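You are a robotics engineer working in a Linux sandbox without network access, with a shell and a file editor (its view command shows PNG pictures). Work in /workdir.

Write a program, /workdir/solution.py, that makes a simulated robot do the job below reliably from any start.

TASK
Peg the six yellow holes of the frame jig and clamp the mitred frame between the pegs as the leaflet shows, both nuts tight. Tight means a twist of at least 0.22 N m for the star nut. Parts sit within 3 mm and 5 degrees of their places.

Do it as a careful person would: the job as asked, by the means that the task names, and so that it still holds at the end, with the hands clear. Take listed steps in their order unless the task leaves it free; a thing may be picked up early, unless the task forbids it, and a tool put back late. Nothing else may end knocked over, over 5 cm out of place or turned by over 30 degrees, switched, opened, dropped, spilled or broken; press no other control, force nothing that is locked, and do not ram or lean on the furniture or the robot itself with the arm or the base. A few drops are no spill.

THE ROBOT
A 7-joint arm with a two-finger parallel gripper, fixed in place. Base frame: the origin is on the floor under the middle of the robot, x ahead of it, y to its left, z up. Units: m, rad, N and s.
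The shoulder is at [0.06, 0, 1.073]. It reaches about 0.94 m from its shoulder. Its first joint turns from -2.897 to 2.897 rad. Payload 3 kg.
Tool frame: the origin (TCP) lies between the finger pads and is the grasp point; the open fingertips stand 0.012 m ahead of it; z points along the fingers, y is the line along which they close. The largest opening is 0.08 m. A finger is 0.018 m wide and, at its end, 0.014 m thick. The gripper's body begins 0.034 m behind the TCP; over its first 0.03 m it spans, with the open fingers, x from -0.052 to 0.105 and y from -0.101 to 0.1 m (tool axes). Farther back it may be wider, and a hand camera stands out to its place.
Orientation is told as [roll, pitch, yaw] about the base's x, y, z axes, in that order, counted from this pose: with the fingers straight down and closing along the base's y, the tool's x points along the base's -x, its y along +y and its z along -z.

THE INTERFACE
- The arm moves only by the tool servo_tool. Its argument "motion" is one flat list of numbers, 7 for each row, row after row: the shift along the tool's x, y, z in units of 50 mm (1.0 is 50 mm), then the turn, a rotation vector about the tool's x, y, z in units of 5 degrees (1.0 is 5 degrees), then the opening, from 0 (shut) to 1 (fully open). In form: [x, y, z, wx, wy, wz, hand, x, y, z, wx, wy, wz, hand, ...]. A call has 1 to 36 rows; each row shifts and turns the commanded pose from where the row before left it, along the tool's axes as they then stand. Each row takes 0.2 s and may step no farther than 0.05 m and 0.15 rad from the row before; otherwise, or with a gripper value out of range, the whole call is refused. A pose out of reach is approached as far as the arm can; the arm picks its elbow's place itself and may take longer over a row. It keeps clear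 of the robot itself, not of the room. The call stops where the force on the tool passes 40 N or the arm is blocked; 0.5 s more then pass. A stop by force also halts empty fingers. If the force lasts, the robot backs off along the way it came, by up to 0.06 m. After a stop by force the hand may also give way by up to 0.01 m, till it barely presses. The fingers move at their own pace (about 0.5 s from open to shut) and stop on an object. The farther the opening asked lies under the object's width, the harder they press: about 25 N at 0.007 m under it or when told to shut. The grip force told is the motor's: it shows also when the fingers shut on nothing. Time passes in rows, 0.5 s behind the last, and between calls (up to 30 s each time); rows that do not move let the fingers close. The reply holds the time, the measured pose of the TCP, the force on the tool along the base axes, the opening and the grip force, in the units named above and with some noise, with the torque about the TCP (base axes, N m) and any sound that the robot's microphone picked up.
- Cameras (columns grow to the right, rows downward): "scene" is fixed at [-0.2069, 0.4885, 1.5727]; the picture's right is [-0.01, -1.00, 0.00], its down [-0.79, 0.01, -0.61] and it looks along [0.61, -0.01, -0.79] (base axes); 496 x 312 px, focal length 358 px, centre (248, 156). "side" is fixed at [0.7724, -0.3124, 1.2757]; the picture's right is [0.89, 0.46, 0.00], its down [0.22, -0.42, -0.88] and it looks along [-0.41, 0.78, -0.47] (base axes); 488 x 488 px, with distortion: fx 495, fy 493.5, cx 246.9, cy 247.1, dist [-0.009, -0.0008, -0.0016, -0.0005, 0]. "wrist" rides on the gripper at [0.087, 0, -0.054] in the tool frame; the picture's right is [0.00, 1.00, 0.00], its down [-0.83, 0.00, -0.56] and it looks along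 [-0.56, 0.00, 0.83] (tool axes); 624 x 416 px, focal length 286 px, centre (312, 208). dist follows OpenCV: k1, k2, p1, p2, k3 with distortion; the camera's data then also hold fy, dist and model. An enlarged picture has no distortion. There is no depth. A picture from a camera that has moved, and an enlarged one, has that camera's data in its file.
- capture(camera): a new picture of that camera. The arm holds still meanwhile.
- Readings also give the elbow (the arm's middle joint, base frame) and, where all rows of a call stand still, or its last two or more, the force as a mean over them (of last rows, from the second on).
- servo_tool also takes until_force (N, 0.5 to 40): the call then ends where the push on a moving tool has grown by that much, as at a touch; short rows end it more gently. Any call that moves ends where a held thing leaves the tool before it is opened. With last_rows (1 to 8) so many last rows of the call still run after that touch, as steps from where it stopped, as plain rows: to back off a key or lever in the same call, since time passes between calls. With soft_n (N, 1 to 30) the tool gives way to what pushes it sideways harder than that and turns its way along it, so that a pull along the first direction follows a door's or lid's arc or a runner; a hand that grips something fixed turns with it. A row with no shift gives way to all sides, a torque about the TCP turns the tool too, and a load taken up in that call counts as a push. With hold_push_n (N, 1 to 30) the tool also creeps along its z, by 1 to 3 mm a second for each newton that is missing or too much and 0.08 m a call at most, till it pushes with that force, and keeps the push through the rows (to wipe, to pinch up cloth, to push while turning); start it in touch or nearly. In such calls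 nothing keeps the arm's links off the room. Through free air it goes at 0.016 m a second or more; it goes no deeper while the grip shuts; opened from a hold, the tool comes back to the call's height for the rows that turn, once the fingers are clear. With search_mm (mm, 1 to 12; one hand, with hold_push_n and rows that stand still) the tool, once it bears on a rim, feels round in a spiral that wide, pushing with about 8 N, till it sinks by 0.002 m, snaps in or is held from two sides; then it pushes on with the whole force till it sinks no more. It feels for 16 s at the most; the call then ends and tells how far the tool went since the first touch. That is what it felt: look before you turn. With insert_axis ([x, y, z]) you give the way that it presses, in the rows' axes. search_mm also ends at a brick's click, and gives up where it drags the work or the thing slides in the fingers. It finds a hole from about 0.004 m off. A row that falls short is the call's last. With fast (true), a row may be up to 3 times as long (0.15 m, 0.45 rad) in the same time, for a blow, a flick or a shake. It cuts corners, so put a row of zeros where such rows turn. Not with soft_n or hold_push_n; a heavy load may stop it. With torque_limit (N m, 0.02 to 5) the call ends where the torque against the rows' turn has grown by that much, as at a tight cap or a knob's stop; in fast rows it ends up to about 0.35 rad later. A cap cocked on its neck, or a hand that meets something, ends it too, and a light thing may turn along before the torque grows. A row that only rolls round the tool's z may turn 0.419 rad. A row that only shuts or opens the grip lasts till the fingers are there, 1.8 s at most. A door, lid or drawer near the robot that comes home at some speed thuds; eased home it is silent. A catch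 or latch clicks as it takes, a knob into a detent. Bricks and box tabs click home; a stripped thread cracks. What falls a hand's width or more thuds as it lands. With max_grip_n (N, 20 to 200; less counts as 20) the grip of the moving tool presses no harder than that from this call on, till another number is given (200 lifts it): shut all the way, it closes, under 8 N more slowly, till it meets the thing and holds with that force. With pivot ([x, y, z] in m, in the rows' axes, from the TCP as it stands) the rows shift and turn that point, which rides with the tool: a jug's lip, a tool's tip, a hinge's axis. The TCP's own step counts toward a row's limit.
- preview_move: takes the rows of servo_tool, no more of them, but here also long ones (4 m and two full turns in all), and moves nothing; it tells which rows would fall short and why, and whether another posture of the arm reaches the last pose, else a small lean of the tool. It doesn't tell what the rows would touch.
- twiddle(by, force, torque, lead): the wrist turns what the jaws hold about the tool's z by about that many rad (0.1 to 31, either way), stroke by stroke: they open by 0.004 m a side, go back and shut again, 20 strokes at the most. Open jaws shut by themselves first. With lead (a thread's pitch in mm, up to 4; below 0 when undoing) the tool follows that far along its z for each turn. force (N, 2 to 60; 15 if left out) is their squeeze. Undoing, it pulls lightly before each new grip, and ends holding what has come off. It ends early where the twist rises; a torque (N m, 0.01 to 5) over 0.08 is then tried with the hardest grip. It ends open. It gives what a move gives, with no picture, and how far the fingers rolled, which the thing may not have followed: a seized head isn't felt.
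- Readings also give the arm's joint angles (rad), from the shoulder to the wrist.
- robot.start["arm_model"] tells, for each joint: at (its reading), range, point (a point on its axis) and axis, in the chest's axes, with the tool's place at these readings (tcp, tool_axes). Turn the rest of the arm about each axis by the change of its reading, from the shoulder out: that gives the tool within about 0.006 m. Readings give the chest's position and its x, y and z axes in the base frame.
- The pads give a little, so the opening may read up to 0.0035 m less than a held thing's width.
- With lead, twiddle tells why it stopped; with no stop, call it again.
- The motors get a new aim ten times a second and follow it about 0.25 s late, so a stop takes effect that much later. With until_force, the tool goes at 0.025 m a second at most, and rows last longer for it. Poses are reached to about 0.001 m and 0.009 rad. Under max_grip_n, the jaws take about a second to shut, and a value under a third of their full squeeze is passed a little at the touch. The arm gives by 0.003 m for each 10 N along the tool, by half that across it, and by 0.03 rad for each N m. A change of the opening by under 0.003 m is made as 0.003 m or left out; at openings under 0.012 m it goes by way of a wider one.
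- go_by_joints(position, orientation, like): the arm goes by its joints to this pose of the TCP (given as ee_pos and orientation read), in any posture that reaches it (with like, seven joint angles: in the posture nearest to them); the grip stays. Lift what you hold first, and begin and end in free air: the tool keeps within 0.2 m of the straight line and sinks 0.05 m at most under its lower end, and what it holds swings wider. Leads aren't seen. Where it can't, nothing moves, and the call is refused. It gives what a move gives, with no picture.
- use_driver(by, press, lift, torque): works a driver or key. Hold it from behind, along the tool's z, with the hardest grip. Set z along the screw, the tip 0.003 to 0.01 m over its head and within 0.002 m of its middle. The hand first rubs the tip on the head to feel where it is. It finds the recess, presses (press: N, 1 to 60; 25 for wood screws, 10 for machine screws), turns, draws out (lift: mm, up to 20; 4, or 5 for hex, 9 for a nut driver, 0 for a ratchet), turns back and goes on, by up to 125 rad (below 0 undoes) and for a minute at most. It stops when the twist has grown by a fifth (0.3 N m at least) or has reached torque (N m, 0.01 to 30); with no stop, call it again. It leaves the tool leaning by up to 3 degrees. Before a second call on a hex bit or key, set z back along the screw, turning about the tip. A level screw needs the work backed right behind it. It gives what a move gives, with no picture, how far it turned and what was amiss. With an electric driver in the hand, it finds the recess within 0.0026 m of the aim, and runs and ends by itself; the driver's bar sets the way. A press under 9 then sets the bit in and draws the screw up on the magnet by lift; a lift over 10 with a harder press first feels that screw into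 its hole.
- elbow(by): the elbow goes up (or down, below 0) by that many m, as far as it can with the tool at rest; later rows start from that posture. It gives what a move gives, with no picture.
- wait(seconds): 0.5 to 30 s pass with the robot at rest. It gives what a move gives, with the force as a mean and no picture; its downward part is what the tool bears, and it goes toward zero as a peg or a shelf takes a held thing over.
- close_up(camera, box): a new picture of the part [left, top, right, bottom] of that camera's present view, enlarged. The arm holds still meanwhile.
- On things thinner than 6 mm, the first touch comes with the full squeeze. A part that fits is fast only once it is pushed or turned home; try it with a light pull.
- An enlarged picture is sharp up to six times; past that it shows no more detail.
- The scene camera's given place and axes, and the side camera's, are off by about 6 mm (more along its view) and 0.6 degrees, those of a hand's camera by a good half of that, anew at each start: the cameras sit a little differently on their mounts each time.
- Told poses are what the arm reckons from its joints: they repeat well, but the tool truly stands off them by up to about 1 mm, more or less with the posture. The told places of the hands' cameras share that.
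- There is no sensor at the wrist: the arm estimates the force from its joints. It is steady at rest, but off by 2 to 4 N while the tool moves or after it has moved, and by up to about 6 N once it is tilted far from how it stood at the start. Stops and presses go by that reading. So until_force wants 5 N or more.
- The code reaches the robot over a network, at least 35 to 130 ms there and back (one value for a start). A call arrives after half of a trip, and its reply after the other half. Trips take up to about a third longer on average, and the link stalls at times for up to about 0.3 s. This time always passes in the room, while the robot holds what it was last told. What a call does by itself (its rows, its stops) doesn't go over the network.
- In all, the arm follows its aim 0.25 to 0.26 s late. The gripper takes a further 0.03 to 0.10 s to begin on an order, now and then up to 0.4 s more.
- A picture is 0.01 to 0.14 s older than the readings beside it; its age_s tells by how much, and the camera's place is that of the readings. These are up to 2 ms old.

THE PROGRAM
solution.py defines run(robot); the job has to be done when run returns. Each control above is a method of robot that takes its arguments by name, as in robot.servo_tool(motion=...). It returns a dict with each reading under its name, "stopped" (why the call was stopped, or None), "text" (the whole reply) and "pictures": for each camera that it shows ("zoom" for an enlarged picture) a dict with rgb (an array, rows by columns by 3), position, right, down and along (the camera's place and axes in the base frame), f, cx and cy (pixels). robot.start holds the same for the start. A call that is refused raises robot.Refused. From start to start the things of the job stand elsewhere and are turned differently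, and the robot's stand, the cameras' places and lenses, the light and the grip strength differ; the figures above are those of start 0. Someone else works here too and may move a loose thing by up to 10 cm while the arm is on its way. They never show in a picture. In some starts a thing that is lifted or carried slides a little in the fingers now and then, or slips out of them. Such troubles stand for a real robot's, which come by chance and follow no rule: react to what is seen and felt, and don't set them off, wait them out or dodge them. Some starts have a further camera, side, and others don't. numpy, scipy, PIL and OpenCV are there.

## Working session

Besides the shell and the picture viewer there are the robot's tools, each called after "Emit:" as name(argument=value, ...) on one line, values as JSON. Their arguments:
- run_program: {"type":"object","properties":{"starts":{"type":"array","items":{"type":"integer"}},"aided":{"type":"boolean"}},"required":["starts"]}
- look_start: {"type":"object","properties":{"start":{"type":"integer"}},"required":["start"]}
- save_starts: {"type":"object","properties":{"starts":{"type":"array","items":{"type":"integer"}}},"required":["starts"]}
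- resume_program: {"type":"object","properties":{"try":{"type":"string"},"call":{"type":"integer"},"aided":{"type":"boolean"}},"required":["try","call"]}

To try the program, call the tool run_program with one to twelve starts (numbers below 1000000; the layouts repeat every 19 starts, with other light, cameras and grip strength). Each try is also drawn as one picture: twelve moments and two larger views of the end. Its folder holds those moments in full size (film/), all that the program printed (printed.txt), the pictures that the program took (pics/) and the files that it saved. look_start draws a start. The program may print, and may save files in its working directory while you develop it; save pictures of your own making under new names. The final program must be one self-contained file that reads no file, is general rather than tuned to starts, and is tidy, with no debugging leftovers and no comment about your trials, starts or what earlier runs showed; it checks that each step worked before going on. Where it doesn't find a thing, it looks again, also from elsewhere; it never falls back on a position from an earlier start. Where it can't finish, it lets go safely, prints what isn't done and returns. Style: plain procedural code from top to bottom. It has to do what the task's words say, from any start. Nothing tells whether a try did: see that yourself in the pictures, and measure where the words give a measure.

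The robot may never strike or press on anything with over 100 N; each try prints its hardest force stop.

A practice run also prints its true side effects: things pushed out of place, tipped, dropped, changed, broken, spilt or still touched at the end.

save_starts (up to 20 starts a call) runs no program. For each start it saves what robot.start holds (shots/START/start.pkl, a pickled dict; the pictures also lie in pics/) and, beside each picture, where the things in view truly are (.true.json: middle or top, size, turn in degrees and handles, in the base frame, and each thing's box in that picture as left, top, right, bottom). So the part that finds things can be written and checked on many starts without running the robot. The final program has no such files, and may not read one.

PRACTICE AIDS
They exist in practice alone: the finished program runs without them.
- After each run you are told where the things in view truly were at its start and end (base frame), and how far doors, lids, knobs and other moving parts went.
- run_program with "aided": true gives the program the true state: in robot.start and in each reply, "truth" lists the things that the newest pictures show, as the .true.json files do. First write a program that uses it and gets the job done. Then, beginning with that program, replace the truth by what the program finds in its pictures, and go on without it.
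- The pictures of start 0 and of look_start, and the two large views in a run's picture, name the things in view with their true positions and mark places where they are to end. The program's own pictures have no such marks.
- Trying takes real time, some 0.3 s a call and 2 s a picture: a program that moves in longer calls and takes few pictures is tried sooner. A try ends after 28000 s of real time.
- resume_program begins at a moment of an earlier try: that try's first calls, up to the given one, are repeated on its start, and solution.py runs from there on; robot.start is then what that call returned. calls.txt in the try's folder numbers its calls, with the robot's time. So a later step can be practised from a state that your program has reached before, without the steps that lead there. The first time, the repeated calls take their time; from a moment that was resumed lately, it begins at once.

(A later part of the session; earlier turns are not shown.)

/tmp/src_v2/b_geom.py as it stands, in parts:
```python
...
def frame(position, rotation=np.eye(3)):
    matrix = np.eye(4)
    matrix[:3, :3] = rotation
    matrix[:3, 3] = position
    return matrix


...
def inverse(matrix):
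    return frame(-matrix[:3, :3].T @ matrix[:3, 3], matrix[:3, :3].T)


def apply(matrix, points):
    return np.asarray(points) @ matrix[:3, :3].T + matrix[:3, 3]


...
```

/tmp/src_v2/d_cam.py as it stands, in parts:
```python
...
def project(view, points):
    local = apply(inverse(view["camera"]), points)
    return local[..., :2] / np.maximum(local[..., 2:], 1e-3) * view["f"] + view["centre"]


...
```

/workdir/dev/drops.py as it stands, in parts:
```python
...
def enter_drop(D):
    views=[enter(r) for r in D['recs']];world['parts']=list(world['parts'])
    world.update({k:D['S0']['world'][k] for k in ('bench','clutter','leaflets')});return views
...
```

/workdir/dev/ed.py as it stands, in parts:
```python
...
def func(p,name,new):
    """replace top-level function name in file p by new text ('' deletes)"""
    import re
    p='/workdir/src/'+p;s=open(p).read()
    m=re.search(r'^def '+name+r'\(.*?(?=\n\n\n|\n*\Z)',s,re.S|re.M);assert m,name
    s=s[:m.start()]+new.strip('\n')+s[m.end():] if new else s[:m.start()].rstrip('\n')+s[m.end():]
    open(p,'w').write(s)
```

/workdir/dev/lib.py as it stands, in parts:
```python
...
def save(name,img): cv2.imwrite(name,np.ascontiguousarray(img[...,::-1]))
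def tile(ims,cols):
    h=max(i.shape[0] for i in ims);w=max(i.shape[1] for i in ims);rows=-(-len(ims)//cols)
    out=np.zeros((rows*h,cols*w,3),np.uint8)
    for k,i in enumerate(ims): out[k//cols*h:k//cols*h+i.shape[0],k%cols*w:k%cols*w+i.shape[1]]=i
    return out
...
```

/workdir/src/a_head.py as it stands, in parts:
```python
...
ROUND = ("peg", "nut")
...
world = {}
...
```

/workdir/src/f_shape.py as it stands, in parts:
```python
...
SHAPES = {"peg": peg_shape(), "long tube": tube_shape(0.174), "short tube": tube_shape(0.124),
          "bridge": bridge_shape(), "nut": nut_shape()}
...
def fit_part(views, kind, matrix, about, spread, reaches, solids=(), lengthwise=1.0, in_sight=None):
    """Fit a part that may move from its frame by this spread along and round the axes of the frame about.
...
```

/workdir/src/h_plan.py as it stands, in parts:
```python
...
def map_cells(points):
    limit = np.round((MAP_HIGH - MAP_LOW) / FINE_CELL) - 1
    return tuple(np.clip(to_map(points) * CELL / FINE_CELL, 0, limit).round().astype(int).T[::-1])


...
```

```bash
cd /workdir && cat src/i_look.py
```

```text
# ---------------------------------------------------------------- going about the bench

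def forget(part):
    world["parts"] = [other for other in world["parts"] if other is not part]


def check_hold():
    part = arm["held"]
    if part and arm["opening"] < grip_width(part["kind"], part["grip"]) - 0.008:
        arm["held"] = None
        forget(part)
        raise Trouble(f"the {part['kind']} slipped out of the fingers")


def go(*goals, **options):
    """A move that must not meet anything."""
    arrived = move(*goals, **options)
    if not arrived and not arm["reply"]["stopped"] and np.linalg.norm((arm["pose"] - goals[-1])[:3]) < 0.02:
        arrived = move(goals[-1], rest=1)
    if not arrived:
        move(rest=2)
    check_hold()
    if not arrived:
        world["knocks"].append(np.array(goals[-1]))
        raise Trouble("the arm did not get through")


def way_cost(way, points, maps):
    cost = 0
    for start, goal in zip(way, way[1:]):
        count = math.ceil(max(np.linalg.norm((goal - start)[:3]) / 0.015, np.linalg.norm((goal - start)[3:]) / 0.12))
        for pose in np.linspace(start, goal, count + 1)[:-1]:
            gap = gaps(apply(tool_frame(pose), points), maps)
            cost += 60 * max(0, 0.014 - gap["wide"]) + 6 * max(0, 0.005 - gap["top"]) + (spare_reach(pose) < 0.004)
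    return cost


def travel(goal, hand=None):
    """Go to a pose over what stands on the bench: as low as is safe, and drawn back from the leaflet if need be."""
    start, maps, part = arm["aim"], height_maps(), arm["held"]
    points = hand_points(max(arm["opening"], hand or 0))
    if part:
        points = np.r_[points, apply(inverse(part["grip"]), SHAPES[part["kind"]]["points"] - [0, 0, 0.006])]
    best = math.inf, None
    for height, pull in itertools.product((0, 0.06, 0.075, 0.09, 0.105, 0.13, 0.17, 0.23), (0, 0.06, 0.14)):
        ends = [at_height(pose, max(pose[2], world["jig"][2, 3] + height)) for pose in (start, goal)]
        back = np.r_[-pull * world["jig"][:3, 1], 0, 0, 0]
        way = [ends[0], ends[0] + back, ends[1] + back, ends[1]] if pull else ends
        cost = 2 * (height + pull)
        if cost < best[0]:
            best = min(best, (cost + way_cost(way, points, maps), way), key=lambda option: option[0])
    way = [*best[1], goal]
    corners = [pose for before, pose in zip([start, *way], way) if np.abs(pose - before).max() > 1e-4] or [goal]
    go(*np.repeat(corners, 2, axis=0), hand=hand)


# ---------------------------------------------------------------- looking about

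def first_sight():
    """A rough frame of the jig: from the first pictures, or else from views round the robot."""
    views = [view_of(picture, camera == "wrist") for camera, picture in arm["robot"].start["pictures"].items()]
    start = arm["aim"].copy()
    for swing in (0, 0.45, 0.9, 0.2, -0.45, -0.9, None):
        jig, rings = max(map(jig_from_rings, views), key=lambda sight: sight[1])
        if rings >= 4:
            return jig
        if swing is not None:
            bearing = azimuth(start) + swing
            place = arm["shoulder"][:2] + 0.45 * np.array([math.cos(bearing), math.sin(bearing)])
            go(np.r_[place, start[2], 0, 0, bearing], rest=1)
            views = [capture(), capture("scene")]
    raise Trouble("the jig is nowhere to be seen")


def survey_views(jig, aside, carry):
    """Pictures of the jig and of the bench round it; aside turns each view by that angle."""
    views = []
    for x, y, distance, turn, pitch in SURVEY:
        pose = viewpoint(apply(jig, [x, y, -0.03]), distance, heading(jig) + math.pi / 2 + turn + aside,
                         np.arange(pitch, -0.4, -0.1))
        if pose is not None:
            carry(pose, hand=FULL_OPENING)
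            views.append(capture())
    return views


def survey():
    """Find the jig, the true seat of the hand camera, the parts, and what else stands about."""
    def straight(pose, hand):
        go(pose, hand=hand, rest=1)

    jig = first_sight()
    views = survey_views(jig, 0, straight)
    jig, arm["mount"] = calibrate(views, jig)
    for view in views:
        view["camera"] = view["told"] @ arm["mount"]
    world.update(jig=jig, parts=[])
    learn_wood(views)
    find_parts(views, 0.8, False)
    for aside, least in ((0.3, 0.77), (-0.3, 0.68)):
        if any(map(missing, SHAPES)):
            views = survey_views(jig, aside, straight)
            review(views, least, False)
    learn_rack()
    learn_clutter(views)


def confirm(part, views, within=0.02):
    """Bring the frame of a resting part up to date. Tells whether the views show it within this way of where it was."""
    merit, matrix = judge(views, part["kind"], part["frame"], known_solids(part), (8, 4, 2))
    there = merit > LIKELY and np.linalg.norm((matrix - part["frame"])[:3, 3]) < within
    if there:
        part["frame"] = matrix
    return there


def review(views, least=LIKELY, toppled=True):
    """Forget the loose parts that are not where they were, and find the missing ones."""
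    for part in world["parts"]:
        near = views_of(views, part["frame"]) if part["seat"] is None else []
        if near and likeness(near, part["kind"], part["frame"], known_solids(part))[1] > 0.6 and not confirm(part, near):
            forget(part)
    find_parts(views, least, toppled)


def views_round(point, distance, count):
    """Pictures of a place from up to this many sides."""
    maps, options, views = height_maps(), [], []
    for turn in (0, 0.9, -0.9, 1.6, -1.6):
        pose = viewpoint(point, distance, azimuth(point) + turn, np.arange(0.35, -0.4, -0.1))
        if pose is not None:
            options.append((crowding(apply(tool_frame(raised(pose, -0.02)), hand_points(FULL_OPENING)), maps) + 0.1 * abs(turn), pose))
    for cost, pose in sorted(options, key=lambda option: option[0])[:count]:
        if cost < 2:
            travel(pose, FULL_OPENING)
            views.append(capture())
    return views


def look_again(point):
    """Look over the bench near a point, and over all of it if a part is then missing."""
    review(views_round(np.r_[point[:2], world["jig"][2, 3] - 0.03], 0.3, 3))
    for aside in (0, -0.3):
        if any(map(missing, SHAPES)):
            review(survey_views(world["jig"], aside, travel))


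def look_at_hold(part):
    """See how the part sits in the fingers. Gives the jig's frame as the same picture shows it."""
    view, kind = capture(), part["kind"]
    expected, tube = view["tool"] @ inverse(part["grip"]), kind.endswith("tube")

    def fit(start, spread, lengthwise=1.0):
        about = view["tool"] @ nudge(start)
        matrix, support, _ = fit_part([view], kind, about @ inverse(part["grip"]), about, spread, (7, 4, 2), (), lengthwise)
        ends = end_support([view], kind, matrix, ()) if tube else None
        return support if ends is None else (2 * support + ends) / 3, matrix

    def slid(x, z, pitch):
        merit, matrix = fit([x, 0, z, 0, pitch, 0], [0.003, 0.0004, 0.003, 0.003, 0.05, 0.003])
        return merit - 3 * displacement(kind, matrix, expected), matrix

    merit, matrix = fit(np.zeros(6), [0.0012, 0.0004, 0.0008, 0.003, 0.01, 0.003], 0.005 if tube else 1)
    merit = slid(0, 0, 0)[0] if tube else merit
    if merit < 0.75:
        starts = itertools.product((0, -0.006, 0.006, -0.012, 0.012), (0, 0.006), (0, -0.12, 0.12, -0.25, 0.25))
        best, moved = max(itertools.starmap(slid, starts), key=lambda entry: entry[0])
        if best > max(merit + 0.08, 0.6):
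            matrix = moved
    part["grip"] = inverse(matrix) @ view["tool"]
    return jig_in(view, solids_of(kind, matrix))


def jig_in(view, solids):
    """The jig's frame as one picture shows it; it differs a little with the arm's posture."""
    spread = [0.001] * 3 + [0.002] * 3
    jig, support, samples = fit_shape([view], world["jig"], jig_edges, spread, (5, 3, 2), known_solids()[2:] + solids)
    return jig if support * samples > 25 else world["jig"]


def displacement(kind, one, other):
    """How far the farthest point of a part lies from itself in two frames."""
    points = SHAPES[kind]["points"]
    return np.linalg.norm(apply(one, points) - apply(other, points), axis=1).max()
```

```bash
cd /workdir && cat src/j_act.py
```

```text
# ---------------------------------------------------------------- handling a part

def feel_down(*goals):
    """Move slowly through the poses, the last bit slower still, and stop at a touch. Tells whether there was none."""
    before, last = [arm["aim"], *goals][-2:]
    way = np.linalg.norm((last - before)[:3])
    creep = [last + (before - last) * left / way for left in (0.006, 0.004, 0.002) if left < way]
    arrived = move(*goals[:-1], *creep, last, step=0.005, until_force=TOUCH, pressing=True)
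    check_hold()
    return arrived


def press_down(rows, **options):
    """Bear straight down for a while, so that a part that has caught or is aslant in the fingers settles."""
    down = tool_frame(arm["pose"])[:3, :3].T @ [0, 0, -1]
    move(rest=rows, insert_axis=down.tolist(), pressing=True, **options)
    arm["aim"] = arm["pose"].copy()
    check_hold()


def came_down(pose, slack):
    """Tells whether the tool has come to within this slack of a pose's height, if need be by pressing."""
    if arm["pose"][2] > pose[2] + slack:
        press_down(8, hold_push_n=SETTLE)
    return arm["pose"][2] < pose[2] + slack


def rise():
    go(raised(arm["aim"], HOVER), step=0.025)


def approach(part, offset, opening):
    """Come over a loose part and look at it closely. Gives the pose of the tool at this offset from it."""
    travel(raised(tool_pose(part["frame"] @ offset), HOVER), opening)
    if not confirm(part, [capture()], 0.004):
        if not confirm(part, views_round(part["frame"][:3, 3], 0.25, 3), 0.004):
            forget(part)
            raise Trouble(f"the {part['kind']} is not where it was")
        travel(raised(tool_pose(part["frame"] @ offset), HOVER), opening)
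    pose = tool_pose(part["frame"] @ offset, arm["aim"][5])
    go(raised(pose, HOVER - 0.01))
    return pose


def pick(part, grip, opening):
    kind = part["kind"]
    pose = approach(part, grip, opening)
    if not feel_down(pose):
        world["knocks"].append(pose)
        rise()
        raise Trouble(f"the fingers came down on something at the {kind}")
    set_fingers(0)
    if abs(arm["opening"] - grip_width(kind, grip)) > 0.004:
        world["knocks"].append(pose)
        forget(part)
        set_fingers(opening)
        rise()
        raise Trouble(f"the fingers did not close on the {kind}")
    off = inverse(part["frame"] @ grip) @ tool_frame(arm["pose"])
    part.update(grip=grip @ nudge([off[0, 3], 0, off[2, 3], 0, off[0, 2], 0]), home=part["frame"], frame=None, seat=None)
    arm["held"] = part
    rise()


def let_go(part, matrix, tightening=False):
    part["frame"], arm["held"] = matrix, None
    if tightening:
        tighten(part)
    else:
        set_fingers(grip_width(part["kind"], part["grip"]) + RELEASE_PLAY)
    rise()


def carrying_pose(part, matrix, step=(0, 0, 0, 0, 0, 0)):
    """The pose that brings the held part to a frame, or to this step from it."""
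    return tool_pose(matrix @ nudge(step) @ part["grip"], arm["aim"][5])


def put_down(part, matrix):
    travel(raised(tool_pose(matrix @ part["grip"]), HOVER))
    look_at_hold(part)
    pose = carrying_pose(part, matrix)
    go(raised(pose, HOVER - 0.01))
    feel_down(raised(pose, -0.001))
    if not came_down(pose, 0.007):
        world["knocks"].append(pose)
        rise()
        raise Trouble(f"something is in the way where the {part['kind']} was to be put down")
    let_go(part, matrix)


def spot_for(part, grip, rotation, maps, near):
    """A place on the bench where a part that is held and turned so can be put down and then be handled well, or None."""
    kind, best = part["kind"], (6, None)
    spots = (matrix for matrix in resting_spots(kind, resting_frame(kind, rotation), maps, near)
             if pose_cost(matrix @ grip, grip_width(kind, grip) + RELEASE_PLAY, maps) < 1.2)
    for matrix in itertools.islice(spots, 40):
        best = min(best, (best_grip(dict(kind=kind, frame=matrix), maps, True)[0], matrix), key=lambda option: option[0])
        if best[0] < 1.3:
            break
    return best[1]


def drag(part, tools):
    """Press the fingertips on a part and slide it by moving them through these frames."""
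    pose = approach(part, inverse(part["frame"]) @ tools[0], DRAG_OPENING)
    forget(part)
    if feel_down(raised(pose, 0.003)):
        move(rest=8, hold_push_n=PRESS, pressing=True)
        if arm["pose"][2] > pose[2] - 0.004:
            way = [arm["aim"] + np.r_[(tool - tools[0])[:3, 3], 0, 0, 0] for tool in tools[1:]]
            move(*way, step=0.005, until_force=2 * TOUCH, pressing=True)
    arm["aim"] = arm["pose"].copy()
    rise()
    look_again(arm["pose"])


def roll_over(part, grip, opening):
    """Lay a long part flat. The hand can roll that far only beyond the bench's edge. Tells whether there was room."""
    frames = rolling_frames(part, grip, height_maps(part))
    if frames is None:
        return False
    pick(part, grip, opening)
    travel(raised(tool_pose(frames[0] @ part["grip"]), HOVER))
    poses = [carrying_pose(part, matrix) for matrix in frames[:-1]]
    go(*[raised(pose, 0.018) for pose in poses], step=0.02)
    feel_down(raised(poses[-1], -0.001))
    set_fingers(grip_width(part["kind"], grip) + 0.02)
    part["frame"], arm["held"] = frames[-1], None
    back = tool_pose(tool_frame(arm["aim"]) @ frame([0, 0, -0.035]), arm["aim"][5])
    go(back, back, raised(back, 0.13), raised(poses[0], 0.13), step=0.025)
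    look_again(part["frame"][:3, 3])
    return True


def stand_up(part, grip, opening):
    """Turn a fallen round part towards upright, as far as the hand can swing over the bench. Tells whether there was room."""
    tilt = math.acos(np.clip(part["frame"][2, 2], -1, 1))
    pitch = max(LOWEST_PITCH, tool_pose(part["frame"] @ grip)[4] - tilt)
    rotation = (tool_frame([0, 0, 0, 0, pitch, 0]) @ inverse(grip))[:3, :3]
    spot = spot_for(part, grip, rotation, height_maps(part), part["frame"][:3, 3])
    if spot is not None:
        pick(part, grip, opening)
        put_down(part, spot)
        forget(part)
        look_again(spot[:3, 3])
    return spot is not None


def bring_out(part):
    """Move a part that cannot be handled well to where it can. Tells whether there was a way."""
    maps = height_maps(part)
    cost, grip, opening = best_grip(part, maps, False)
    tools = best_drag(part, maps) if cost > 3 and part["kind"] not in ROUND else None
    if tools:
        drag(part, tools)
        return True
    spot = None if grip is None else spot_for(part, grip, lie_of(part), maps, part["frame"][:3, 3])
    if spot is not None:
        pick(part, grip, opening)
        put_down(part, spot)
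    return spot is not None


# ---------------------------------------------------------------- seating a part

def lower_long_tube(part, target):
    """Come down a little inside the two pegs, then push the tube against them. Tells whether it came down."""
    inside = carrying_pose(part, target, [0, 0.001, 0, 0, 0, 0])
    go(raised(inside, HOVER - 0.01))
    feel_down(inside)
    if not came_down(inside, 0.0055):
        return False
    beside = at_height(carrying_pose(part, target, [0, -0.0012, 0, 0, 0, 0]), arm["aim"][2] + 0.0005)
    move(beside, step=0.0008, until_force=TOUCH, pressing=True)
    return True


def lower_short_tube(part, target):
    """Dip each end in turn and push its mitre home, then let the other end follow. Tells whether the tube came down."""
    def dipped(end, along, height, tilt=0.14):
        return carrying_pose(part, target, [along * end, -0.0004, height, 0, tilt * end, 0])

    near = math.copysign(1, part["grip"][0, 3])
    ends = [end for end in (-near, near) if spare_reach(dipped(end, 0, 0.04)) > 0.004] or [near]
    go(dipped(ends[0], -0.005, 0.043))
    for end in ends:
        if end != ends[0]:
            go(dipped(-end, 0, 0.02), dipped(-end, 0, 0.032), dipped(end, -0.005, 0.032), step=0.01)
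        feel_down(dipped(end, -0.005, 0.02))
        if arm["pose"][2] > dipped(end, 0, 0.024)[2]:
            return False
        move(dipped(end, 0.0023, 0.02), step=0.0012, rest=1, pressing=True)
    bottom = dipped(end, 0.0003, -0.0005, 0)
    feel_down(dipped(end, 0.0015, 0.013, 0.01), dipped(end, 0.0005, 0.012, 0), bottom)
    return came_down(bottom, 0.006)


def lower_onto(part, target):
    """Bring a peg down into its hole, or a bridge or a nut over its stud, feeling for it if need be."""
    pose = raised(carrying_pose(part, target), THREAD_RUN * (part["kind"] == "nut"))
    go(at_height(pose, carrying_pose(part, target)[2] + HOVER - 0.015))
    feel_down(raised(pose, -0.001))
    if arm["pose"][2] > pose[2] + 0.003:
        press_down(3, hold_push_n=TOUCH, search_mm=4)
    return came_down(pose, 0.004)


def tighten(part):
    """Run a nut down its stud till the wrist feels it tight."""
    rolled, part["tight"] = 0, False
    for _ in range(6):
        reply = note(arm["robot"].twiddle(by=31, lead=THREAD_PITCH_MM, torque=NUT_TWIST))
        rolled += reply["fingers rolled"]
        if reply["stopped"]:
            part["tight"] = "torque" in reply["stopped"]
            break
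    arm.update(aim=arm["pose"].copy(), hand=arm["opening"])


def seat(part):
    """Carry the held part to its seat, put it in, and look that it is there."""
    kind, maps = part["kind"], height_maps()
    lower = {"long tube": lower_long_tube, "short tube": lower_short_tube}.get(kind, lower_onto)
    _, number, place = best_seat(kind, part["grip"], maps)
    for _ in range(3):
        if pose_cost(world["jig"] @ place @ part["grip"], SHAPES[kind]["width"] + RELEASE_PLAY, maps) == math.inf:
            break
        travel(raised(tool_pose(world["jig"] @ place @ part["grip"]), HOVER))
        before = part["grip"]
        target = look_at_hold(part) @ place
        if displacement(kind, inverse(before), inverse(part["grip"])) < 0.004:
            if lower(part, target):
                part["seat"] = number
                let_go(part, target, kind == "nut")
                return check_seat(part)
            rise()
            if kind.endswith("tube"):
                break
    raise Trouble(f"the {kind} would not go into its place")


def seen_in_seat(part, views):
    """The frame of a part in or by its seat as the views show it, or None."""
    kind, solids, fits = part["kind"], known_solids(part)[2:], []
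    for along in (0, -0.005, 0.005, -0.01, 0.01) if kind == "long tube" else (0,):
        matrix, support, _ = fit_resting(views, kind, part["frame"] @ frame([along, 0, 0]), solids, (6, 3, 2))
        if kind == "long tube":
            support = (support + (end_support(views, kind, matrix, higher(solids, matrix)) or 0)) / 2
        fits.append((support - 10 * abs(along), matrix))
    support, matrix = max(fits, key=lambda fit: fit[0])
    return matrix if support > 0.5 else None


def sits_right(part, views):
    """Tells whether the views show the part in its seat."""
    matrix = seen_in_seat(part, views) if views else None
    if matrix is None:
        return False
    off = inverse(jig_in(views[0], []) @ seat_frames(part["kind"])[part["seat"]]) @ matrix
    return np.linalg.norm(off[:2, 3]) < 0.0026 and (part["kind"] in ROUND or abs(wrap(heading(off), math.pi)) < 0.06)


def check_seat(part):
    """Look that a part sits in its seat; if it does not, it counts as loose again."""
    place = part["frame"][:3, 3]
    if not sits_right(part, views_round(place, 0.2, 1) if part["kind"] == "long tube" else [capture()]):
        views = views_round(place, 0.22, 3)
        if not sits_right(part, views):
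            part.update(frame=seen_in_seat(part, views), seat=None)
            if part["frame"] is None:
                forget(part)
            raise Trouble(f"the {part['kind']} is not in its place")


# ---------------------------------------------------------------- the job

def fit_next(kind):
    """Seat the handiest loose part of this kind, or set it upright, or bring an awkward one out."""
    loose = [part for part in world["parts"] if part["kind"] == kind and part["seat"] is None]
    if not loose:
        raise Trouble(f"a {kind} is missing")
    (cost, *plan), part = min(((best_grip(part, height_maps(part), True), part) for part in loose), key=lambda entry: entry[0][0])
    if cost > 4 and any(map(bring_out, loose)):
        return
    if cost == math.inf:
        raise Trouble(f"there is no way to grip a {kind}")
    if seats_at_once(part):
        pick(part, *plan)
        seat(part)
    elif not (stand_up if kind in ROUND else roll_over)(part, *plan):
        raise Trouble(f"there is no room to set a {kind} upright")


def empty_hand():
    part = arm["held"]
    if part:
        spot = spot_for(part, part["grip"], lie_of(dict(part, frame=part["home"])), height_maps(), arm["pose"])
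        put_down(part, part["home"] if spot is None else spot)


def assemble():
    troubles, troubled = 0, False
    for kind in SHAPES:
        while free_seats(kind):
            try:
                if troubled:
                    empty_hand()
                    look_again(arm["pose"])
                    troubled = False
                fit_next(kind)
            except Trouble as trouble:
                troubles, troubled = troubles + 1, True
                if troubles > PATIENCE:
                    raise
                print(f"Trying again: {trouble}.")


def run(robot):
    meet_robot(robot)
    try:
        survey()
        assemble()
        print("The frame is clamped in the jig and both nuts are tight.")
    except Trouble as trouble:
        print(f"Not done: {trouble}.")
    move(raised(arm["aim"], 0.1), hand=FULL_OPENING)
```

```bash
cd /workdir && cat dev/hook.py && cat dev/do_drops.py && cat dev/z1.py && cat sm.sh lg.sh dev/ed.py
```

```text
# ================= development hook (not part of the final program)
import pickle, time, sys, copy, traceback, os
DEV = dict(n=0, pic=0, t0=time.time())
DEV.update(%OPTIONS%)
np.set_printoptions(suppress=True, linewidth=250)
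def _log(*a):
    with open('log.txt', 'a') as f: print(f"[{DEV['n']} t{arm.get('reply', {}).get('t', 0):.0f}]", *a, file=f)
def _dump(name, obj):
    with open(name, 'ab') as f: pickle.dump(obj, f)
def _v6(m): return '(' + ' '.join(f'{x + 0:g}' for x in np.r_[m[:3, 3] * 1000, np.degrees(Rotation.from_matrix(m[:3, :3]).as_rotvec())].round(1)) + ')'
class _Robot:
    def __init__(s, robot): s.robot, s.start, s.Refused = robot, robot.start, robot.Refused
    def __getattr__(s, name):
        def call(**kw):
            r = getattr(s.robot, name)(**kw); DEV['n'] += 1
            if r.get('truth') is not None and name == 'capture': DEV['truth'] = r['truth']
            if name != 'capture':
                extra = {k: v for k, v in r.items() if k not in ('t', 'ee_pos', 'orientation', 'contact_force', 'ft_torque', 'opening', 'grip_force', 'joint angles', 'elbow', 'chest position', 'chest axes', 'text', 'pictures', 'truth', 'mean force') and not k.startswith(('joints allow', 'stopped in', 'stops so far')) and v is not None}
                odd = [l for l in r['text'].split('\n') if l.split(':')[0] not in r and not l.startswith('stopped')]
                _log('   ', name[:5], len(kw.get('motion', [])) // 7, {k: v for k, v in kw.items() if k not in ('motion', 'insert_axis')} or '', r['ee_pos'], r['orientation'], 'F', r['contact_force'], 'T', r['ft_torque'], 'o', r['opening'], extra or '', odd or '')
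            return r
        return call
def _state():
    return dict(arm={k: v for k, v in arm.items() if k not in ('robot', 'reply')}, world=dict(world))
_capture = capture
def capture(camera='wrist'):
    v = _capture(camera); DEV['pic'] += 1
    s = _state(); s['world'] = {k: x for k, x in s['world'].items() if k not in ('bench', 'clutter', 'leaflets')}
    _dump('views.pkl', dict(n=DEV['n'], tag=[f.name for f in traceback.extract_stack()[-6:-1]], view=dict(v, rgb=cv2.imencode('.png', v['rgb'])[1]), truth=DEV.get('truth'), **s))
    return v
def _wrap(name, before=None, after=None):
    f = globals()[name]
    def g(*a, **k):
        c = before(*a, **k) if before else None
        t = time.process_time(); r = f(*a, **k)
        if after: after(r, c, time.process_time() - t, *a, **k)
        return r
    globals()[name] = g
def _rel(m): return _v6(inverse(world['jig']) @ m)
def _g(G): return _v6(G @ frame([0, 0, 0], FINGERS_DOWN))
def _snap(kind):
    _dump('states.pkl', dict(n=DEV['n'], **_state())); _log('NEXT', kind, f"real {time.time() - DEV['t0']:.0f}")
    if DEV.get('do'): exec(DEV.pop('do'), globals())
    if kind == DEV.get('stop'): raise SystemExit
    if DEV.get('each'): exec(DEV['each'], dict(globals(), G=globals(), kind=kind))
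_wrap('fit_next', _snap)
_wrap('pick', lambda p, g, o: _log('PICK', p['kind'], _rel(p['frame']), 'grip', _g(g), o))
_wrap('put_down', lambda p, m: _log('PUT', p['kind'], _rel(m)))
_wrap('drag', lambda p, t: _log('STROKE', p['kind'], _rel(p['frame']), _rel(t[0]), _rel(t[-1])))
_wrap('look_again', lambda p: _log('LOOK AGAIN'))
_wrap('review', None, lambda r, c, t, *a: _log('REVIEW missing', [k for k in SHAPES if missing(k)], f'{t:.1f}s'))
_wrap('find_parts', lambda *a: list(world['parts']), lambda r, c, t, *a: len(c) and [_log('FOUND', p['kind'], _rel(p['frame']), round(p['frame'][2, 2], 2), _true(p['kind'], p['frame'])) for p in world['parts'] if not any(p is q for q in c)])
_wrap('judge', None, lambda r, c, t, *a: DEV.update(merit=round(r[0], 2)))
_wrap('survey', None, lambda r, c, t: _log('SURVEY', _v6(world['jig']), 'mount', _v6(arm['mount']), 'missing', [k for k in SHAPES if missing(k)], f'{t:.1f}s'))
_wrap('fit_part', None, lambda r, c, t, *a, **k: DEV.setdefault('fits', []).append(round(r[1], 2)))
_wrap('likeness', None, lambda r, c, t, *a: DEV.update(like=np.round(r, 2)))
_wrap('confirm', lambda p, v, *a: p['frame'], lambda r, c, t, p, v, *a: (len(v) == 1 or a) and _log('CONFIRM', p['kind'], len(v), r, _v6(inverse(c) @ p['frame']), DEV['merit'], DEV['like']))
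_NAME = {'peg': 'locating peg', 'long tube': 'long mitred tube', 'short tube': 'short mitred tube', 'bridge': 'clamp bridge', 'nut': 'star nut'}
def _true(kind, m, axes=np.eye(4)):
    ts = [t for t in DEV.get('truth') or [] if t['name'] == _NAME[kind]]
    if not ts: return ''
    t = min(ts, key=lambda t: np.linalg.norm(t['centre'] - m[:3, 3]))
    return f"true {(axes[:3, :3].T @ (t['centre'] - m[:3, 3]) * 1000).round(1)} tilt {t['tilt']}"
def _hold0(p): DEV['fits'] = []; return p['grip']
_wrap('look_at_hold', _hold0, lambda r, c, t, p: _log('HOLD', p['kind'], _v6(c @ inverse(p['grip'])), 'fits', len(DEV['fits']), DEV['fits'][0], max(DEV['fits']), 'jig', _rel(r), 'part', _v6(inverse(r) @ tool_frame(arm['pose']) @ inverse(p['grip'])), _true(p['kind'], tool_frame(arm['pose']) @ inverse(p['grip']), tool_frame(arm['pose']) @ inverse(p['grip']))))
_wrap('fit_resting', None, lambda r, c, t, *a, **k: DEV.update(rest=r))
_wrap('seen_in_seat', None, lambda r, c, t, *a: DEV.update(seen=r))
_wrap('sits_right', None, lambda r, c, t, p, v: _log('CHECK', p['kind'], p['seat'], r, DEV.get('seen') is not None and _v6(inverse(p['frame']) @ DEV['seen']), round(DEV['rest'][1], 2), _true(p['kind'], p['frame'])))
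_init = Trouble.__init__
def _trouble(s, *a): _init(s, *a); _log('TROUBLE', *a)
Trouble.__init__ = _trouble
PATIENCE = DEV.get('patience', PATIENCE)
_run = run
def run(robot):
    robot = _Robot(robot)
    if DEV.get('resume'):
        folder, n = DEV['resume']
        with open(f'/workdir/runs/{folder}/states.pkl', 'rb') as f:
            while (s := pickle.load(f))['n'] != n: pass
        def resumed(robot):
            arm.update(s['arm'], robot=robot); world.update(knocks=[]); world.update(s['world']); note(robot.start); DEV['n'] = n
        globals().update(meet_robot=resumed, survey=lambda: None)
    try: _run(robot)
    except SystemExit: pass
    except Exception: _log(traceback.format_exc()); print(traceback.format_exc()[-600:])
    _dump('states.pkl', dict(n=DEV['n'], **_state())); _log('END', f"real {time.time() - DEV['t0']:.0f}")
_wrap('rolling_frames', None, lambda r, c, t, *a: _log('ROLL', r and (_rel(r[0]), _rel(r[-2])), f'{t:.1f}s'))
if 'rng' not in DEV:
    DEV['rng']=np.random.default_rng(int(arm['robot'].start['pictures']['scene']['rgb'].sum()))
    DEV['stage']=DEV['rng'].choice(DEV['stages'])
rng=DEV['rng']
if kind==DEV['stage'] and (kind!='peg' or len(free_seats('peg'))<=3):
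    order=list(SHAPES)[list(SHAPES).index(kind):]
    todo=[k for k in order for _ in range(3 if k=='peg' else 2)]
    todo=todo[:2]+list(rng.permutation(todo[2:]))[:3]
    for k in map(str,todo):
        o=[(best_grip(p,height_maps(p),True),p) for p in world['parts'] if p['kind']==k and p['seat'] is None]
        if not o: continue
        (c,g,w),p=min(o,key=lambda e:e[0][0])
        if c>4: continue
        try:
            pick(p,g,w)
            goal=tool_pose(world['jig']@seat_frames(k)[rng.choice(free_seats(k))]@p['grip'])
            a=arm['aim'].copy();goal[2]=a[2]=max(goal[2]+0.05,0.78+0.09)
            d=np.linalg.norm((goal-a)[:2]);share=1-min(0.85,rng.uniform(0.02,0.17)/d)
            go(a);go(a+(goal-a)*share)
            arm['held']=None;forget(p);move(a+(goal-a)*(share+0.03/d),hand=0.07,rest=2);go(raised(arm['aim'],0.03))
            point=np.r_[arm['pose'][:2],0.77];_log('DROPPED',k,_rel(frame(point)));DEV['dropped']=k;world['dropped']=(k,point,DEV['n'])
            for turn,pitch in ((-1.6,0.2),(-0.8,0.35),(0,0.2),(0.8,0.35),(1.6,0.2)):
                pose=viewpoint(point,0.27,azimuth(point)+turn,np.arange(pitch,-0.4,-0.1))
                if pose is not None: travel(pose,0.08);capture()
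            world.pop('dropped')
        except Trouble: pass
    raise SystemExit
import os;os.environ['OMP_NUM_THREADS']=os.environ['OPENBLAS_NUM_THREADS']='1'
from drops import *
from multiprocessing import Pool
cv2.setNumThreads(1)
DD=pickle.load(open('/tmp/drops.pkl','rb'))
def one(run):
    out=[];found=[]
    for i,D in enumerate(DD):
        if D['run']!=run or D['true'] is None or D['true']['centre'][2]<0.7: continue
        views=enter_drop(D);world['parts']+=found;t=time.time();c=np.array(D['true']['centre'])
        far=np.linalg.norm((c-D['point'])[:2])>0.11
        F=fallen_sightings([views[k] for k in (2,0,4,1,3)],D['kind'],np.r_[c[:2]+[0.03,0.02],0.77] if far else D['point'])
        d=[np.linalg.norm(f[1][:3,3]-c) for f in F];good=[f for f,x in zip(F,d) if x<0.0045];bad=[f for f,x in zip(F,d) if x>0.012]
        s=f"{i:2} {D['kind']:10} {'OK ' if d[0]<0.0045 else 'BAD'} d{d[0]*1000:.1f} tilt {np.degrees(np.arccos(F[0][1][2,2])):.0f}/{D['true']['tilt']}"
        s+=(f" good {good[0][0]:.2f} c{max(g[2] for g in good):.2f} #{min(g[3] for g in good)}" if good else ' none')+(f" bad {bad[0][0]:.2f} c{max(g[2] for g in bad):.2f}" if bad else '')+f" {time.time()-t:.0f}s"
        out.append((i,s,F[0][1],good[0][1] if good else None))
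        if good: found.append(dict(kind=D['kind'],frame=good[0][1],seat=None))
    return out
if __name__=='__main__':
    R=sorted(sum(Pool(os.cpu_count()).map(one,sorted({D['run'] for D in DD if len(sys.argv)<2 or D['run'][9:] in sys.argv[1:]}),1),[]),key=lambda e:e[0])
    for r in R: print(r[1])
    pickle.dump(R,open('/tmp/z1.pkl','wb'))
#!/bin/bash
# sm.sh run pattern : filtered summary for each start of a batch
for d in runs/$1*; do echo "== $d"; grep -v "     " $d/log.txt | grep -E "$2" | cut -c1-${3:-150}; done
#!/bin/bash
# lg.sh run from to
awk -v a=$2 -v b=$3 '{n=substr($1,2)+0; if(n>=a&&n<=b)print}' runs/$1*/log.txt | sed -e "s/{'until_force': 8}/U8/; s/the force on the tool changed by as much as was asked[^']*/touch/; s/  */ /g; s/, /,/g" | sed -e "s/'stops so far': '[^']*'//" | cut -c1-${4:-210}
def sub(p,a,b):
    p='/workdir/src/'+p;s=open(p).read();assert s.count(a)>=1,(p,a);open(p,'w').write(s.replace(a,b))
def func(p,name,new):
    """replace top-level function name in file p by new text ('' deletes)"""
    import re
    p='/workdir/src/'+p;s=open(p).read()
    m=re.search(r'^def '+name+r'\(.*?(?=\n\n\n|\n*\Z)',s,re.S|re.M);assert m,name
    s=s[:m.start()]+new.strip('\n')+s[m.end():] if new else s[:m.start()].rstrip('\n')+s[m.end():]
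    open(p,'w').write(s)
```

```bash
cd /workdir && grep -h -B3 -A3 twidd runs/024_start5/log.txt | cut -c1-330 | head -24; grep -h twidd runs/024*/log.txt | grep -o "'stopped': '[^']*'" | sort | uniq -c; grep -h twidd runs/024*/log.txt | grep stopped | grep -o "'fingers rolled': [0-9.]*" | tr '\n' ' ' | sed "s/'fingers rolled'://g"; cat dev/drops.py | head -40
```

```text
[197 t302] HOLD nut (-0.3 0.3 -0.3 0.2 0.1 0) fits 1 0.94 0.94 jig (0.5 -0.8 -0.4 0 0 -0.1) part (-40.2 1.4 97 0.4 0.3 30.3) true [-0.8  0.3 -1.3] tilt 0
[198 t302]     servo 1  [0.5064, 0.4757, 0.87] [0.003, 0.0, 1.826] F [-3.8, -0.4, 0.1] T [0.1, -0.45, 0.19] o 0.0327  
[199 t303]     servo 8 {'until_force': 8} [0.5062, 0.4763, 0.8422] [0.003, 0.0, 1.826] F [-1.5, 0.0, -0.1] T [-0.07, -0.25, 0.11] o 0.0327 {'stopped': "stopped in row 8: the force on the tool changed by as much as was asked; the commanded pose now lies on the row's line, as far along as the tool got"} 
[200 t305]     twidd 0 {'by': 31, 'lead': 1.25, 'torque': 0.4} [0.5061, 0.4777, 0.8402] [0.005, 0.014, -1.502] F [-1.5, 1.4, -0.3] T [-0.12, -0.26, 0.05] o 0.0512 {'fingers rolled': 19.024, 'strokes': 7} 
[201 t370]     twidd 0 {'by': 31, 'lead': 1.25, 'torque': 0.4} [0.5059, 0.4769, 0.8371] [0.011, 0.014, -1.52] F [-2.2, -0.5, -0.1] T [0.15, -0.17, -0.04] o 0.0512 {'fingers rolled': 15.708, 'strokes': 6} 
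[202 t434]     twidd 0 {'by': 31, 'lead': 1.25, 'torque': 0.4} [0.5062, 0.477, 0.8386] [-0.009, 0.014, -2.922] F [-1.9, 0.8, -0.8] T [0.03, -0.21, -0.07] o 0.0512 {'stopped': 'the twist at the wrist rose to the torque asked for', 'fingers rolled': 7.226, 'strokes': 7} 
[203 t495]     servo 3  [0.5059, 0.4769, 0.8881] [-0.007, 0.014, -2.922] F [-1.6, 1.7, -1.6] T [-0.22, -0.19, -0.05] o 0.0512  
[204 t496] CHECK nut 0 True (0.2 0.3 0.2 0 0 10.6) 0.92 true [ 0.2  0.7 -1.3] tilt 0
[204 t496] NEXT nut real 759
--
[226 t537] HOLD nut (-0.3 0.3 -0.8 0.5 0.2 0) fits 1 0.82 0.82 jig (0.4 -0.5 -0.2 0 0.1 0) part (39.1 0.3 96.2 0.3 0 30) true [-0.3  0.3 -1.7] tilt 0
[227 t537]     servo 1  [0.5625, 0.4191, 0.8682] [-0.002, 0.007, 1.831] F [-0.3, 0.7, -0.3] T [-0.06, -0.07, 0.08] o 0.0323  
[228 t538]     servo 8 {'until_force': 8} [0.5628, 0.4196, 0.8412] [0.0, 0.007, 1.833] F [-2.7, 0.1, 3.2] T [-0.11, -0.2, 0.09] o 0.0323  
[229 t540]     twidd 0 {'by': 31, 'lead': 1.25, 'torque': 0.4} [0.5626, 0.4201, 0.8382] [-0.007, -0.002, -1.506] F [-1.8, -0.7, 0.6] T [0.15, -0.24, 0.05] o 0.0502 {'fingers rolled': 19.024, 'strokes': 7} 
[230 t606]     twidd 0 {'by': 31, 'lead': 1.25, 'torque': 0.4} [0.5624, 0.4202, 0.8359] [0.005, 0.012, -1.515] F [0.0, -1.3, 0.0] T [0.19, 0.03, 0.07] o 0.0492 {'fingers rolled': 15.708, 'strokes': 6} 
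[231 t670]     twidd 0 {'by': 31, 'lead': 1.25, 'torque': 0.4} [0.5623, 0.4209, 0.835] [-0.004, -0.005, 1.871] F [-1.6, 0.7, -0.1] T [-0.02, -0.21, 0.02] o 0.0492 {'stopped': 'the twist at the wrist rose to the torque asked for', 'fingers rolled': 3.63, 'strokes': 4} 
[232 t705]     servo 3  [0.562, 0.4211, 0.8853] [-0.003, -0.007, 1.871] F [-1.8, 1.2, -0.3] T [-0.03, -0.29, -0.1] o 0.0492  
[233 t706] CHECK nut 1 True (0 -0.2 0.2 0 0 14.3) 0.79 true [-0.5  1.2 -1.5] tilt 0
[234 t706]     servo 3  [0.5621, 0.4204, 0.9852] [-0.004, -0.005, 1.871] F [0.4, -0.2, -0.6] T [0.09, 0.07, 0.07] o 0.0799  
     24 'stopped': 'the twist at the wrist rose to the torque asked for'
 4.538  2.443  4.8  8.046  5.603  8.273  10.385  4.346  5.445  5.428  4.555  3.648  4.102  2.618  3.91  7.348  2.339  3.211  5.48  7.592  7.226  3.63  7.103  8.29 from lib import *
import os
def load_drops(prefix='025'):
    out=[]
    for d in sorted(glob.glob(f'/workdir/runs/{prefix}*')):
        run=os.path.basename(d);RR=records(run);S0=records(run,'states')[0];groups={};earlier=[]
        for r in RR:
            if 'dropped' in r['world']: groups.setdefault(r['world']['dropped'][2],[]).append(r)
        for n,g in groups.items():
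            k,point,_=g[0]['world']['dropped'];ts={}
            for r in g:
                for t in r['truth']:
                    if KIND.get(t['name'])==k: ts[tuple(np.round(t['centre'],2))]=t
            known=[p['frame'][:3,3] for p in g[0]['world']['parts'] if p['kind']==k]+[t['centre'] for t in earlier]
            ts=[t for t in ts.values() if all(np.linalg.norm(np.array(t['centre'])-c)>0.008 for c in known)]
            t=min(ts,key=lambda t:np.linalg.norm(t['centre']-point)) if ts else None
            out.append(dict(run=run,n=n,kind=k,point=point,recs=g,true=t,S0=S0,earlier=list(earlier)))
            if t: earlier.append(t)
    return out
def enter_drop(D):
    views=[enter(r) for r in D['recs']];world['parts']=list(world['parts'])
    world.update({k:D['S0']['world'][k] for k in ('bench','clutter','leaflets')});return views
if __name__=='__main__':
    DD=load_drops();pickle.dump(DD,open('/tmp/drops.pkl','wb'));ims=[]
    for i,D in enumerate(DD):
        views=enter_drop(D);t=D['true']
        print(i,D['run'][4:],D['kind'],len(views),t and ((apply(inverse(world['jig']),t['centre'])*1000).round().tolist(),t['tilt'],'d',round(np.linalg.norm((t['centre']-D['point'])[:2])*1000)))
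        if t and t['centre'][2]>0.7525:
            v=views[len(views)//2];u=project(v,np.array(t['centre']));x,y=int(np.clip(u[0],100,524)),int(np.clip(u[1],90,326))
            im=(255*(v['rgb']/255)**0.7).astype(np.uint8)[y-90:y+90,x-100:x+100].copy();cv2.putText(im,f"{i} {D['kind']}",(2,12),0,.45,(0,255,0));ims.append(im)
    save('/tmp/a.png',tile(ims,7))
```

```bash
cd /workdir && cp -r src /tmp/src_before_stray && python - <<'E'
exec(open('dev/ed.py').read())
func('h_stray.py','judge_fallen','''
def judge_fallen(views, kind, guess, ground, play=0.005):
    """Fit a part that may lie any way. Gives how well the views and its resting bear it out, from 0 to 1, and its frame."""
    def over_ground(points):
        return points[:, 2] - world["jig"][2, 3] - ground[map_cells(points)]

    def in_sight(view, points):
        way = view["camera"][:3, 3] - points
        steps = points + way / way[:, 2:] * np.arange(0.004, 0.09, 0.004)[:, None, None]
        return (over_ground(steps.reshape(-1, 3)) > 0).reshape(-1, len(points)).all(0)

    spread = play * np.array([1, 1, 1, 40, 40, 1e-3 if kind == "peg" else 40])
    matrix, support, samples = fit_part(views, kind, guess, guess, spread, (6, 3, 2), in_sight=in_sight)
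    if kind not in ROUND:
        support = (2 * support + fit_part(views, kind, matrix, matrix, [1e-6] * 6, (2,), lengthwise=0, in_sight=in_sight)[1]) / 3
    sunk = -np.percentile(over_ground(apply(matrix, SHAPES[kind]["points"])), 4)
    return support * min(1, samples / 50) - np.clip(40 * (sunk - 0.002), 0, 0.2), matrix
''')
E
sed -i 's/^    return \[out\]//' dev/z1.py; cat src/[a-y]_*.py > /tmp/x.py; head -20 dev/lib.py; ls -la /tmp/drops.pkl; time python dev/z1.py
```

```text
import sys,pickle,time,glob,json;sys.path.insert(0,'/workdir')
for f in sorted(glob.glob('/workdir/src/[a-y]_*.py')): exec(compile(open(f).read(),f,'exec'))
from tr import truth
np.set_printoptions(suppress=True,linewidth=200)
def load_survey(i):
    p=sorted(glob.glob(f'/workdir/runs/*_start{i}/survey.pkl'))[-1]
    d=pickle.load(open(p,'rb'));arm.clear();world.clear();arm.update(d['arm']);return d
def true_jig(i):
    T=truth(i%19);P=np.array([t['centre'] for t in T if 'peg' in t['name']]);yaw=[t['yaw'] for t in T if 'peg' in t['name']][0]
    K=level_frame(*P.mean(0)[:2],0,np.radians(yaw));return K@frame([0.195,0.02,0.78])
def save(name,img): cv2.imwrite(name,np.ascontiguousarray(img[...,::-1]))
def tile(ims,cols):
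    h=max(i.shape[0] for i in ims);w=max(i.shape[1] for i in ims);rows=-(-len(ims)//cols)
    out=np.zeros((rows*h,cols*w,3),np.uint8)
    for k,i in enumerate(ims): out[k//cols*h:k//cols*h+i.shape[0],k%cols*w:k%cols*w+i.shape[1]]=i
    return out
KIND={'locating peg':'peg','long mitred tube':'long tube','short mitred tube':'short tube','clamp bridge':'bridge','star nut':'nut'}
def true_parts(T):
    return [(KIND[t['name']],level_frame(*t['centre'],np.radians(t['yaw']+(90 if t['name'] in('clamp bridge','star nut') else 0)))) for t in T if t['name'] in KIND]
def overlay(view,items,zoom=3,crop=None,gamma=0.7):
-rw-r--r-- 1 agent agent 97571332 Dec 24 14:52 /tmp/drops.pkl
 0 peg        OK  d1.3 tilt 94/90 good 0.52 c0.64 #1 bad 0.39 c0.46 6s
 1 peg        OK  d0.1 tilt 1/0 good 0.87 c0.71 #1 bad 0.44 c0.46 6s
 2 bridge     OK  d0.1 tilt 1/0 good 0.90 c0.83 #1 bad 0.47 c0.44 12s
 3 long tube  OK  d1.1 tilt 94/90 good 0.82 c0.82 #1 bad 0.57 c0.76 17s
 5 short tube OK  d1.0 tilt 1/0 good 0.93 c0.92 #1 bad 0.54 c0.65 15s
 6 short tube OK  d0.5 tilt 1/0 good 0.84 c0.87 #1 bad 0.50 c0.65 17s
 7 nut        OK  d1.1 tilt 90/90 good 0.63 c0.54 #2 bad 0.49 c0.48 6s
 8 long tube  OK  d1.5 tilt 169/169 good 0.74 c0.71 #1 bad 0.64 c0.66 10s
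 9 bridge     OK  d0.6 tilt 1/0 good 0.89 c0.87 #1 bad 0.49 c0.52 13s
10 short tube OK  d0.7 tilt 3/180 good 0.90 c0.76 #1 bad 0.57 c0.63 16s
11 bridge     OK  d0.7 tilt 1/0 good 0.91 c0.81 #1 bad 0.47 c0.57 13s
12 nut        OK  d2.3 tilt 1/0 good 0.84 c0.62 #8 6s
13 nut        OK  d1.4 tilt 90/90 good 0.90 c0.73 #1 bad 0.61 c0.56 5s
14 bridge     OK  d0.6 tilt 3/0 good 0.94 c0.75 #1 bad 0.48 c0.39 12s
15 bridge     OK  d0.8 tilt 2/180 good 0.89 c0.71 #1 bad 0.38 c0.42 12s
16 nut        BAD d81.0 tilt 169/45 good 0.52 c0.63 #24 bad 0.85 c0.77 6s
17 long tube  OK  d3.5 tilt 5/0 good 0.83 c0.81 #1 bad 0.56 c0.69 16s
18 long tube  OK  d2.5 tilt 90/90 good 0.88 c0.84 #1 bad 0.70 c0.71 17s
19 nut        BAD d6.6 tilt 178/0 good 0.85 c0.73 #1 6s
20 short tube OK  d1.7 tilt 163/163 good 0.79 c0.75 #1 bad 0.46 c0.58 18s
21 short tube OK  d2.9 tilt 0/0 good 0.81 c0.83 #1 bad 0.48 c0.62 16s
22 peg        OK  d1.8 tilt 0/0 good 0.88 c0.77 #1 bad 0.47 c0.43 6s
23 peg        OK  d1.7 tilt 0/0 good 0.92 c0.71 #1 bad 0.45 c0.42 7s
24 short tube OK  d1.0 tilt 1/0 good 0.87 c0.83 #1 bad 0.51 c0.69 17s
25 long tube  OK  d0.8 tilt 1/0 good 0.91 c0.87 #1 bad 0.57 c0.77 17s
26 nut        OK  d0.5 tilt 22/23 good 0.95 c0.83 #1 6s
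27 short tube OK  d1.9 tilt 100/92 good 0.81 c0.75 #1 bad 0.51 c0.61 16s
28 peg        OK  d0.8 tilt 0/0 good 0.90 c0.78 #1 bad 0.48 c0.46 7s
29 peg        OK  d0.8 tilt 0/0 good 0.91 c0.83 #1 bad 0.44 c0.46 6s
30 nut        BAD d7.0 tilt 177/0 good 0.92 c0.79 #2 6s
31 peg        OK  d0.9 tilt 0/0 good 0.89 c0.66 #1 bad 0.46 c0.46 7s
32 long tube  OK  d1.2 tilt 178/0 good 0.90 c0.82 #1 bad 0.55 c0.63 17s
33 long tube  OK  d1.7 tilt 89/90 good 0.83 c0.74 #1 bad 0.60 c0.65 17s
34 long tube  OK  d1.7 tilt 173/0 good 0.79 c0.53 #9 bad 0.60 c0.64 16s
35 bridge     OK  d1.7 tilt 1/0 good 0.81 c0.82 #1 bad 0.46 c0.42 13s
36 short tube OK  d1.0 tilt 101/78 good 0.70 c0.68 #1 bad 0.54 c0.64 17s
37 nut        BAD d7.5 tilt 175/0 good 0.79 c0.75 #2 6s
real	3m54.592s
user	6m57.312s
sys	0m1.308s
```

```bash
cd /workdir/dev && cat > z2.py <<'E'
from drops import *
DD=pickle.load(open('/tmp/drops.pkl','rb'));R={r[0]:r for r in pickle.load(open('/tmp/z1.pkl','rb'))};ims=[]
for i in (19,30,37,16,12):
    D=DD[i];views=enter_drop(D);c=np.array(D['true']['centre']) if i!=16 else R[i][2][:3,3]
    print(i,(apply(inverse(world['jig']),D['true']['centre'])*1000).round(),D['true']['tilt'],'fit',(apply(inverse(world['jig']),R[i][2][:3,3])*1000).round())
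    for v in views[:5]:
        u=project(v,c);x,y=int(np.clip(u[0],35,589)),int(np.clip(u[1],35,381))
        im=cv2.resize((255*(v['rgb']/255)**0.6).astype(np.uint8)[y-35:y+35,x-35:x+35],None,fx=2.6,fy=2.6,interpolation=cv2.INTER_CUBIC);cv2.putText(im,str(i),(2,12),0,.45,(0,255,0));ims.append(im)
save('/tmp/a.png',tile(ims,5))
E
python z2.py
```

```text
19 [ 98. -16.  46.] 0 fit [100. -18.  52.]
30 [67. 19. 11.] 0 fit [67. 19. 18.]
37 [120.  39.  12.] 0 fit [120.  38.  19.]
16 [177. -22. -26.] 45 fit [206.  53. -23.]
12 [ 1.  4. 10.] 0 fit [ 2.  4. 12.]
```

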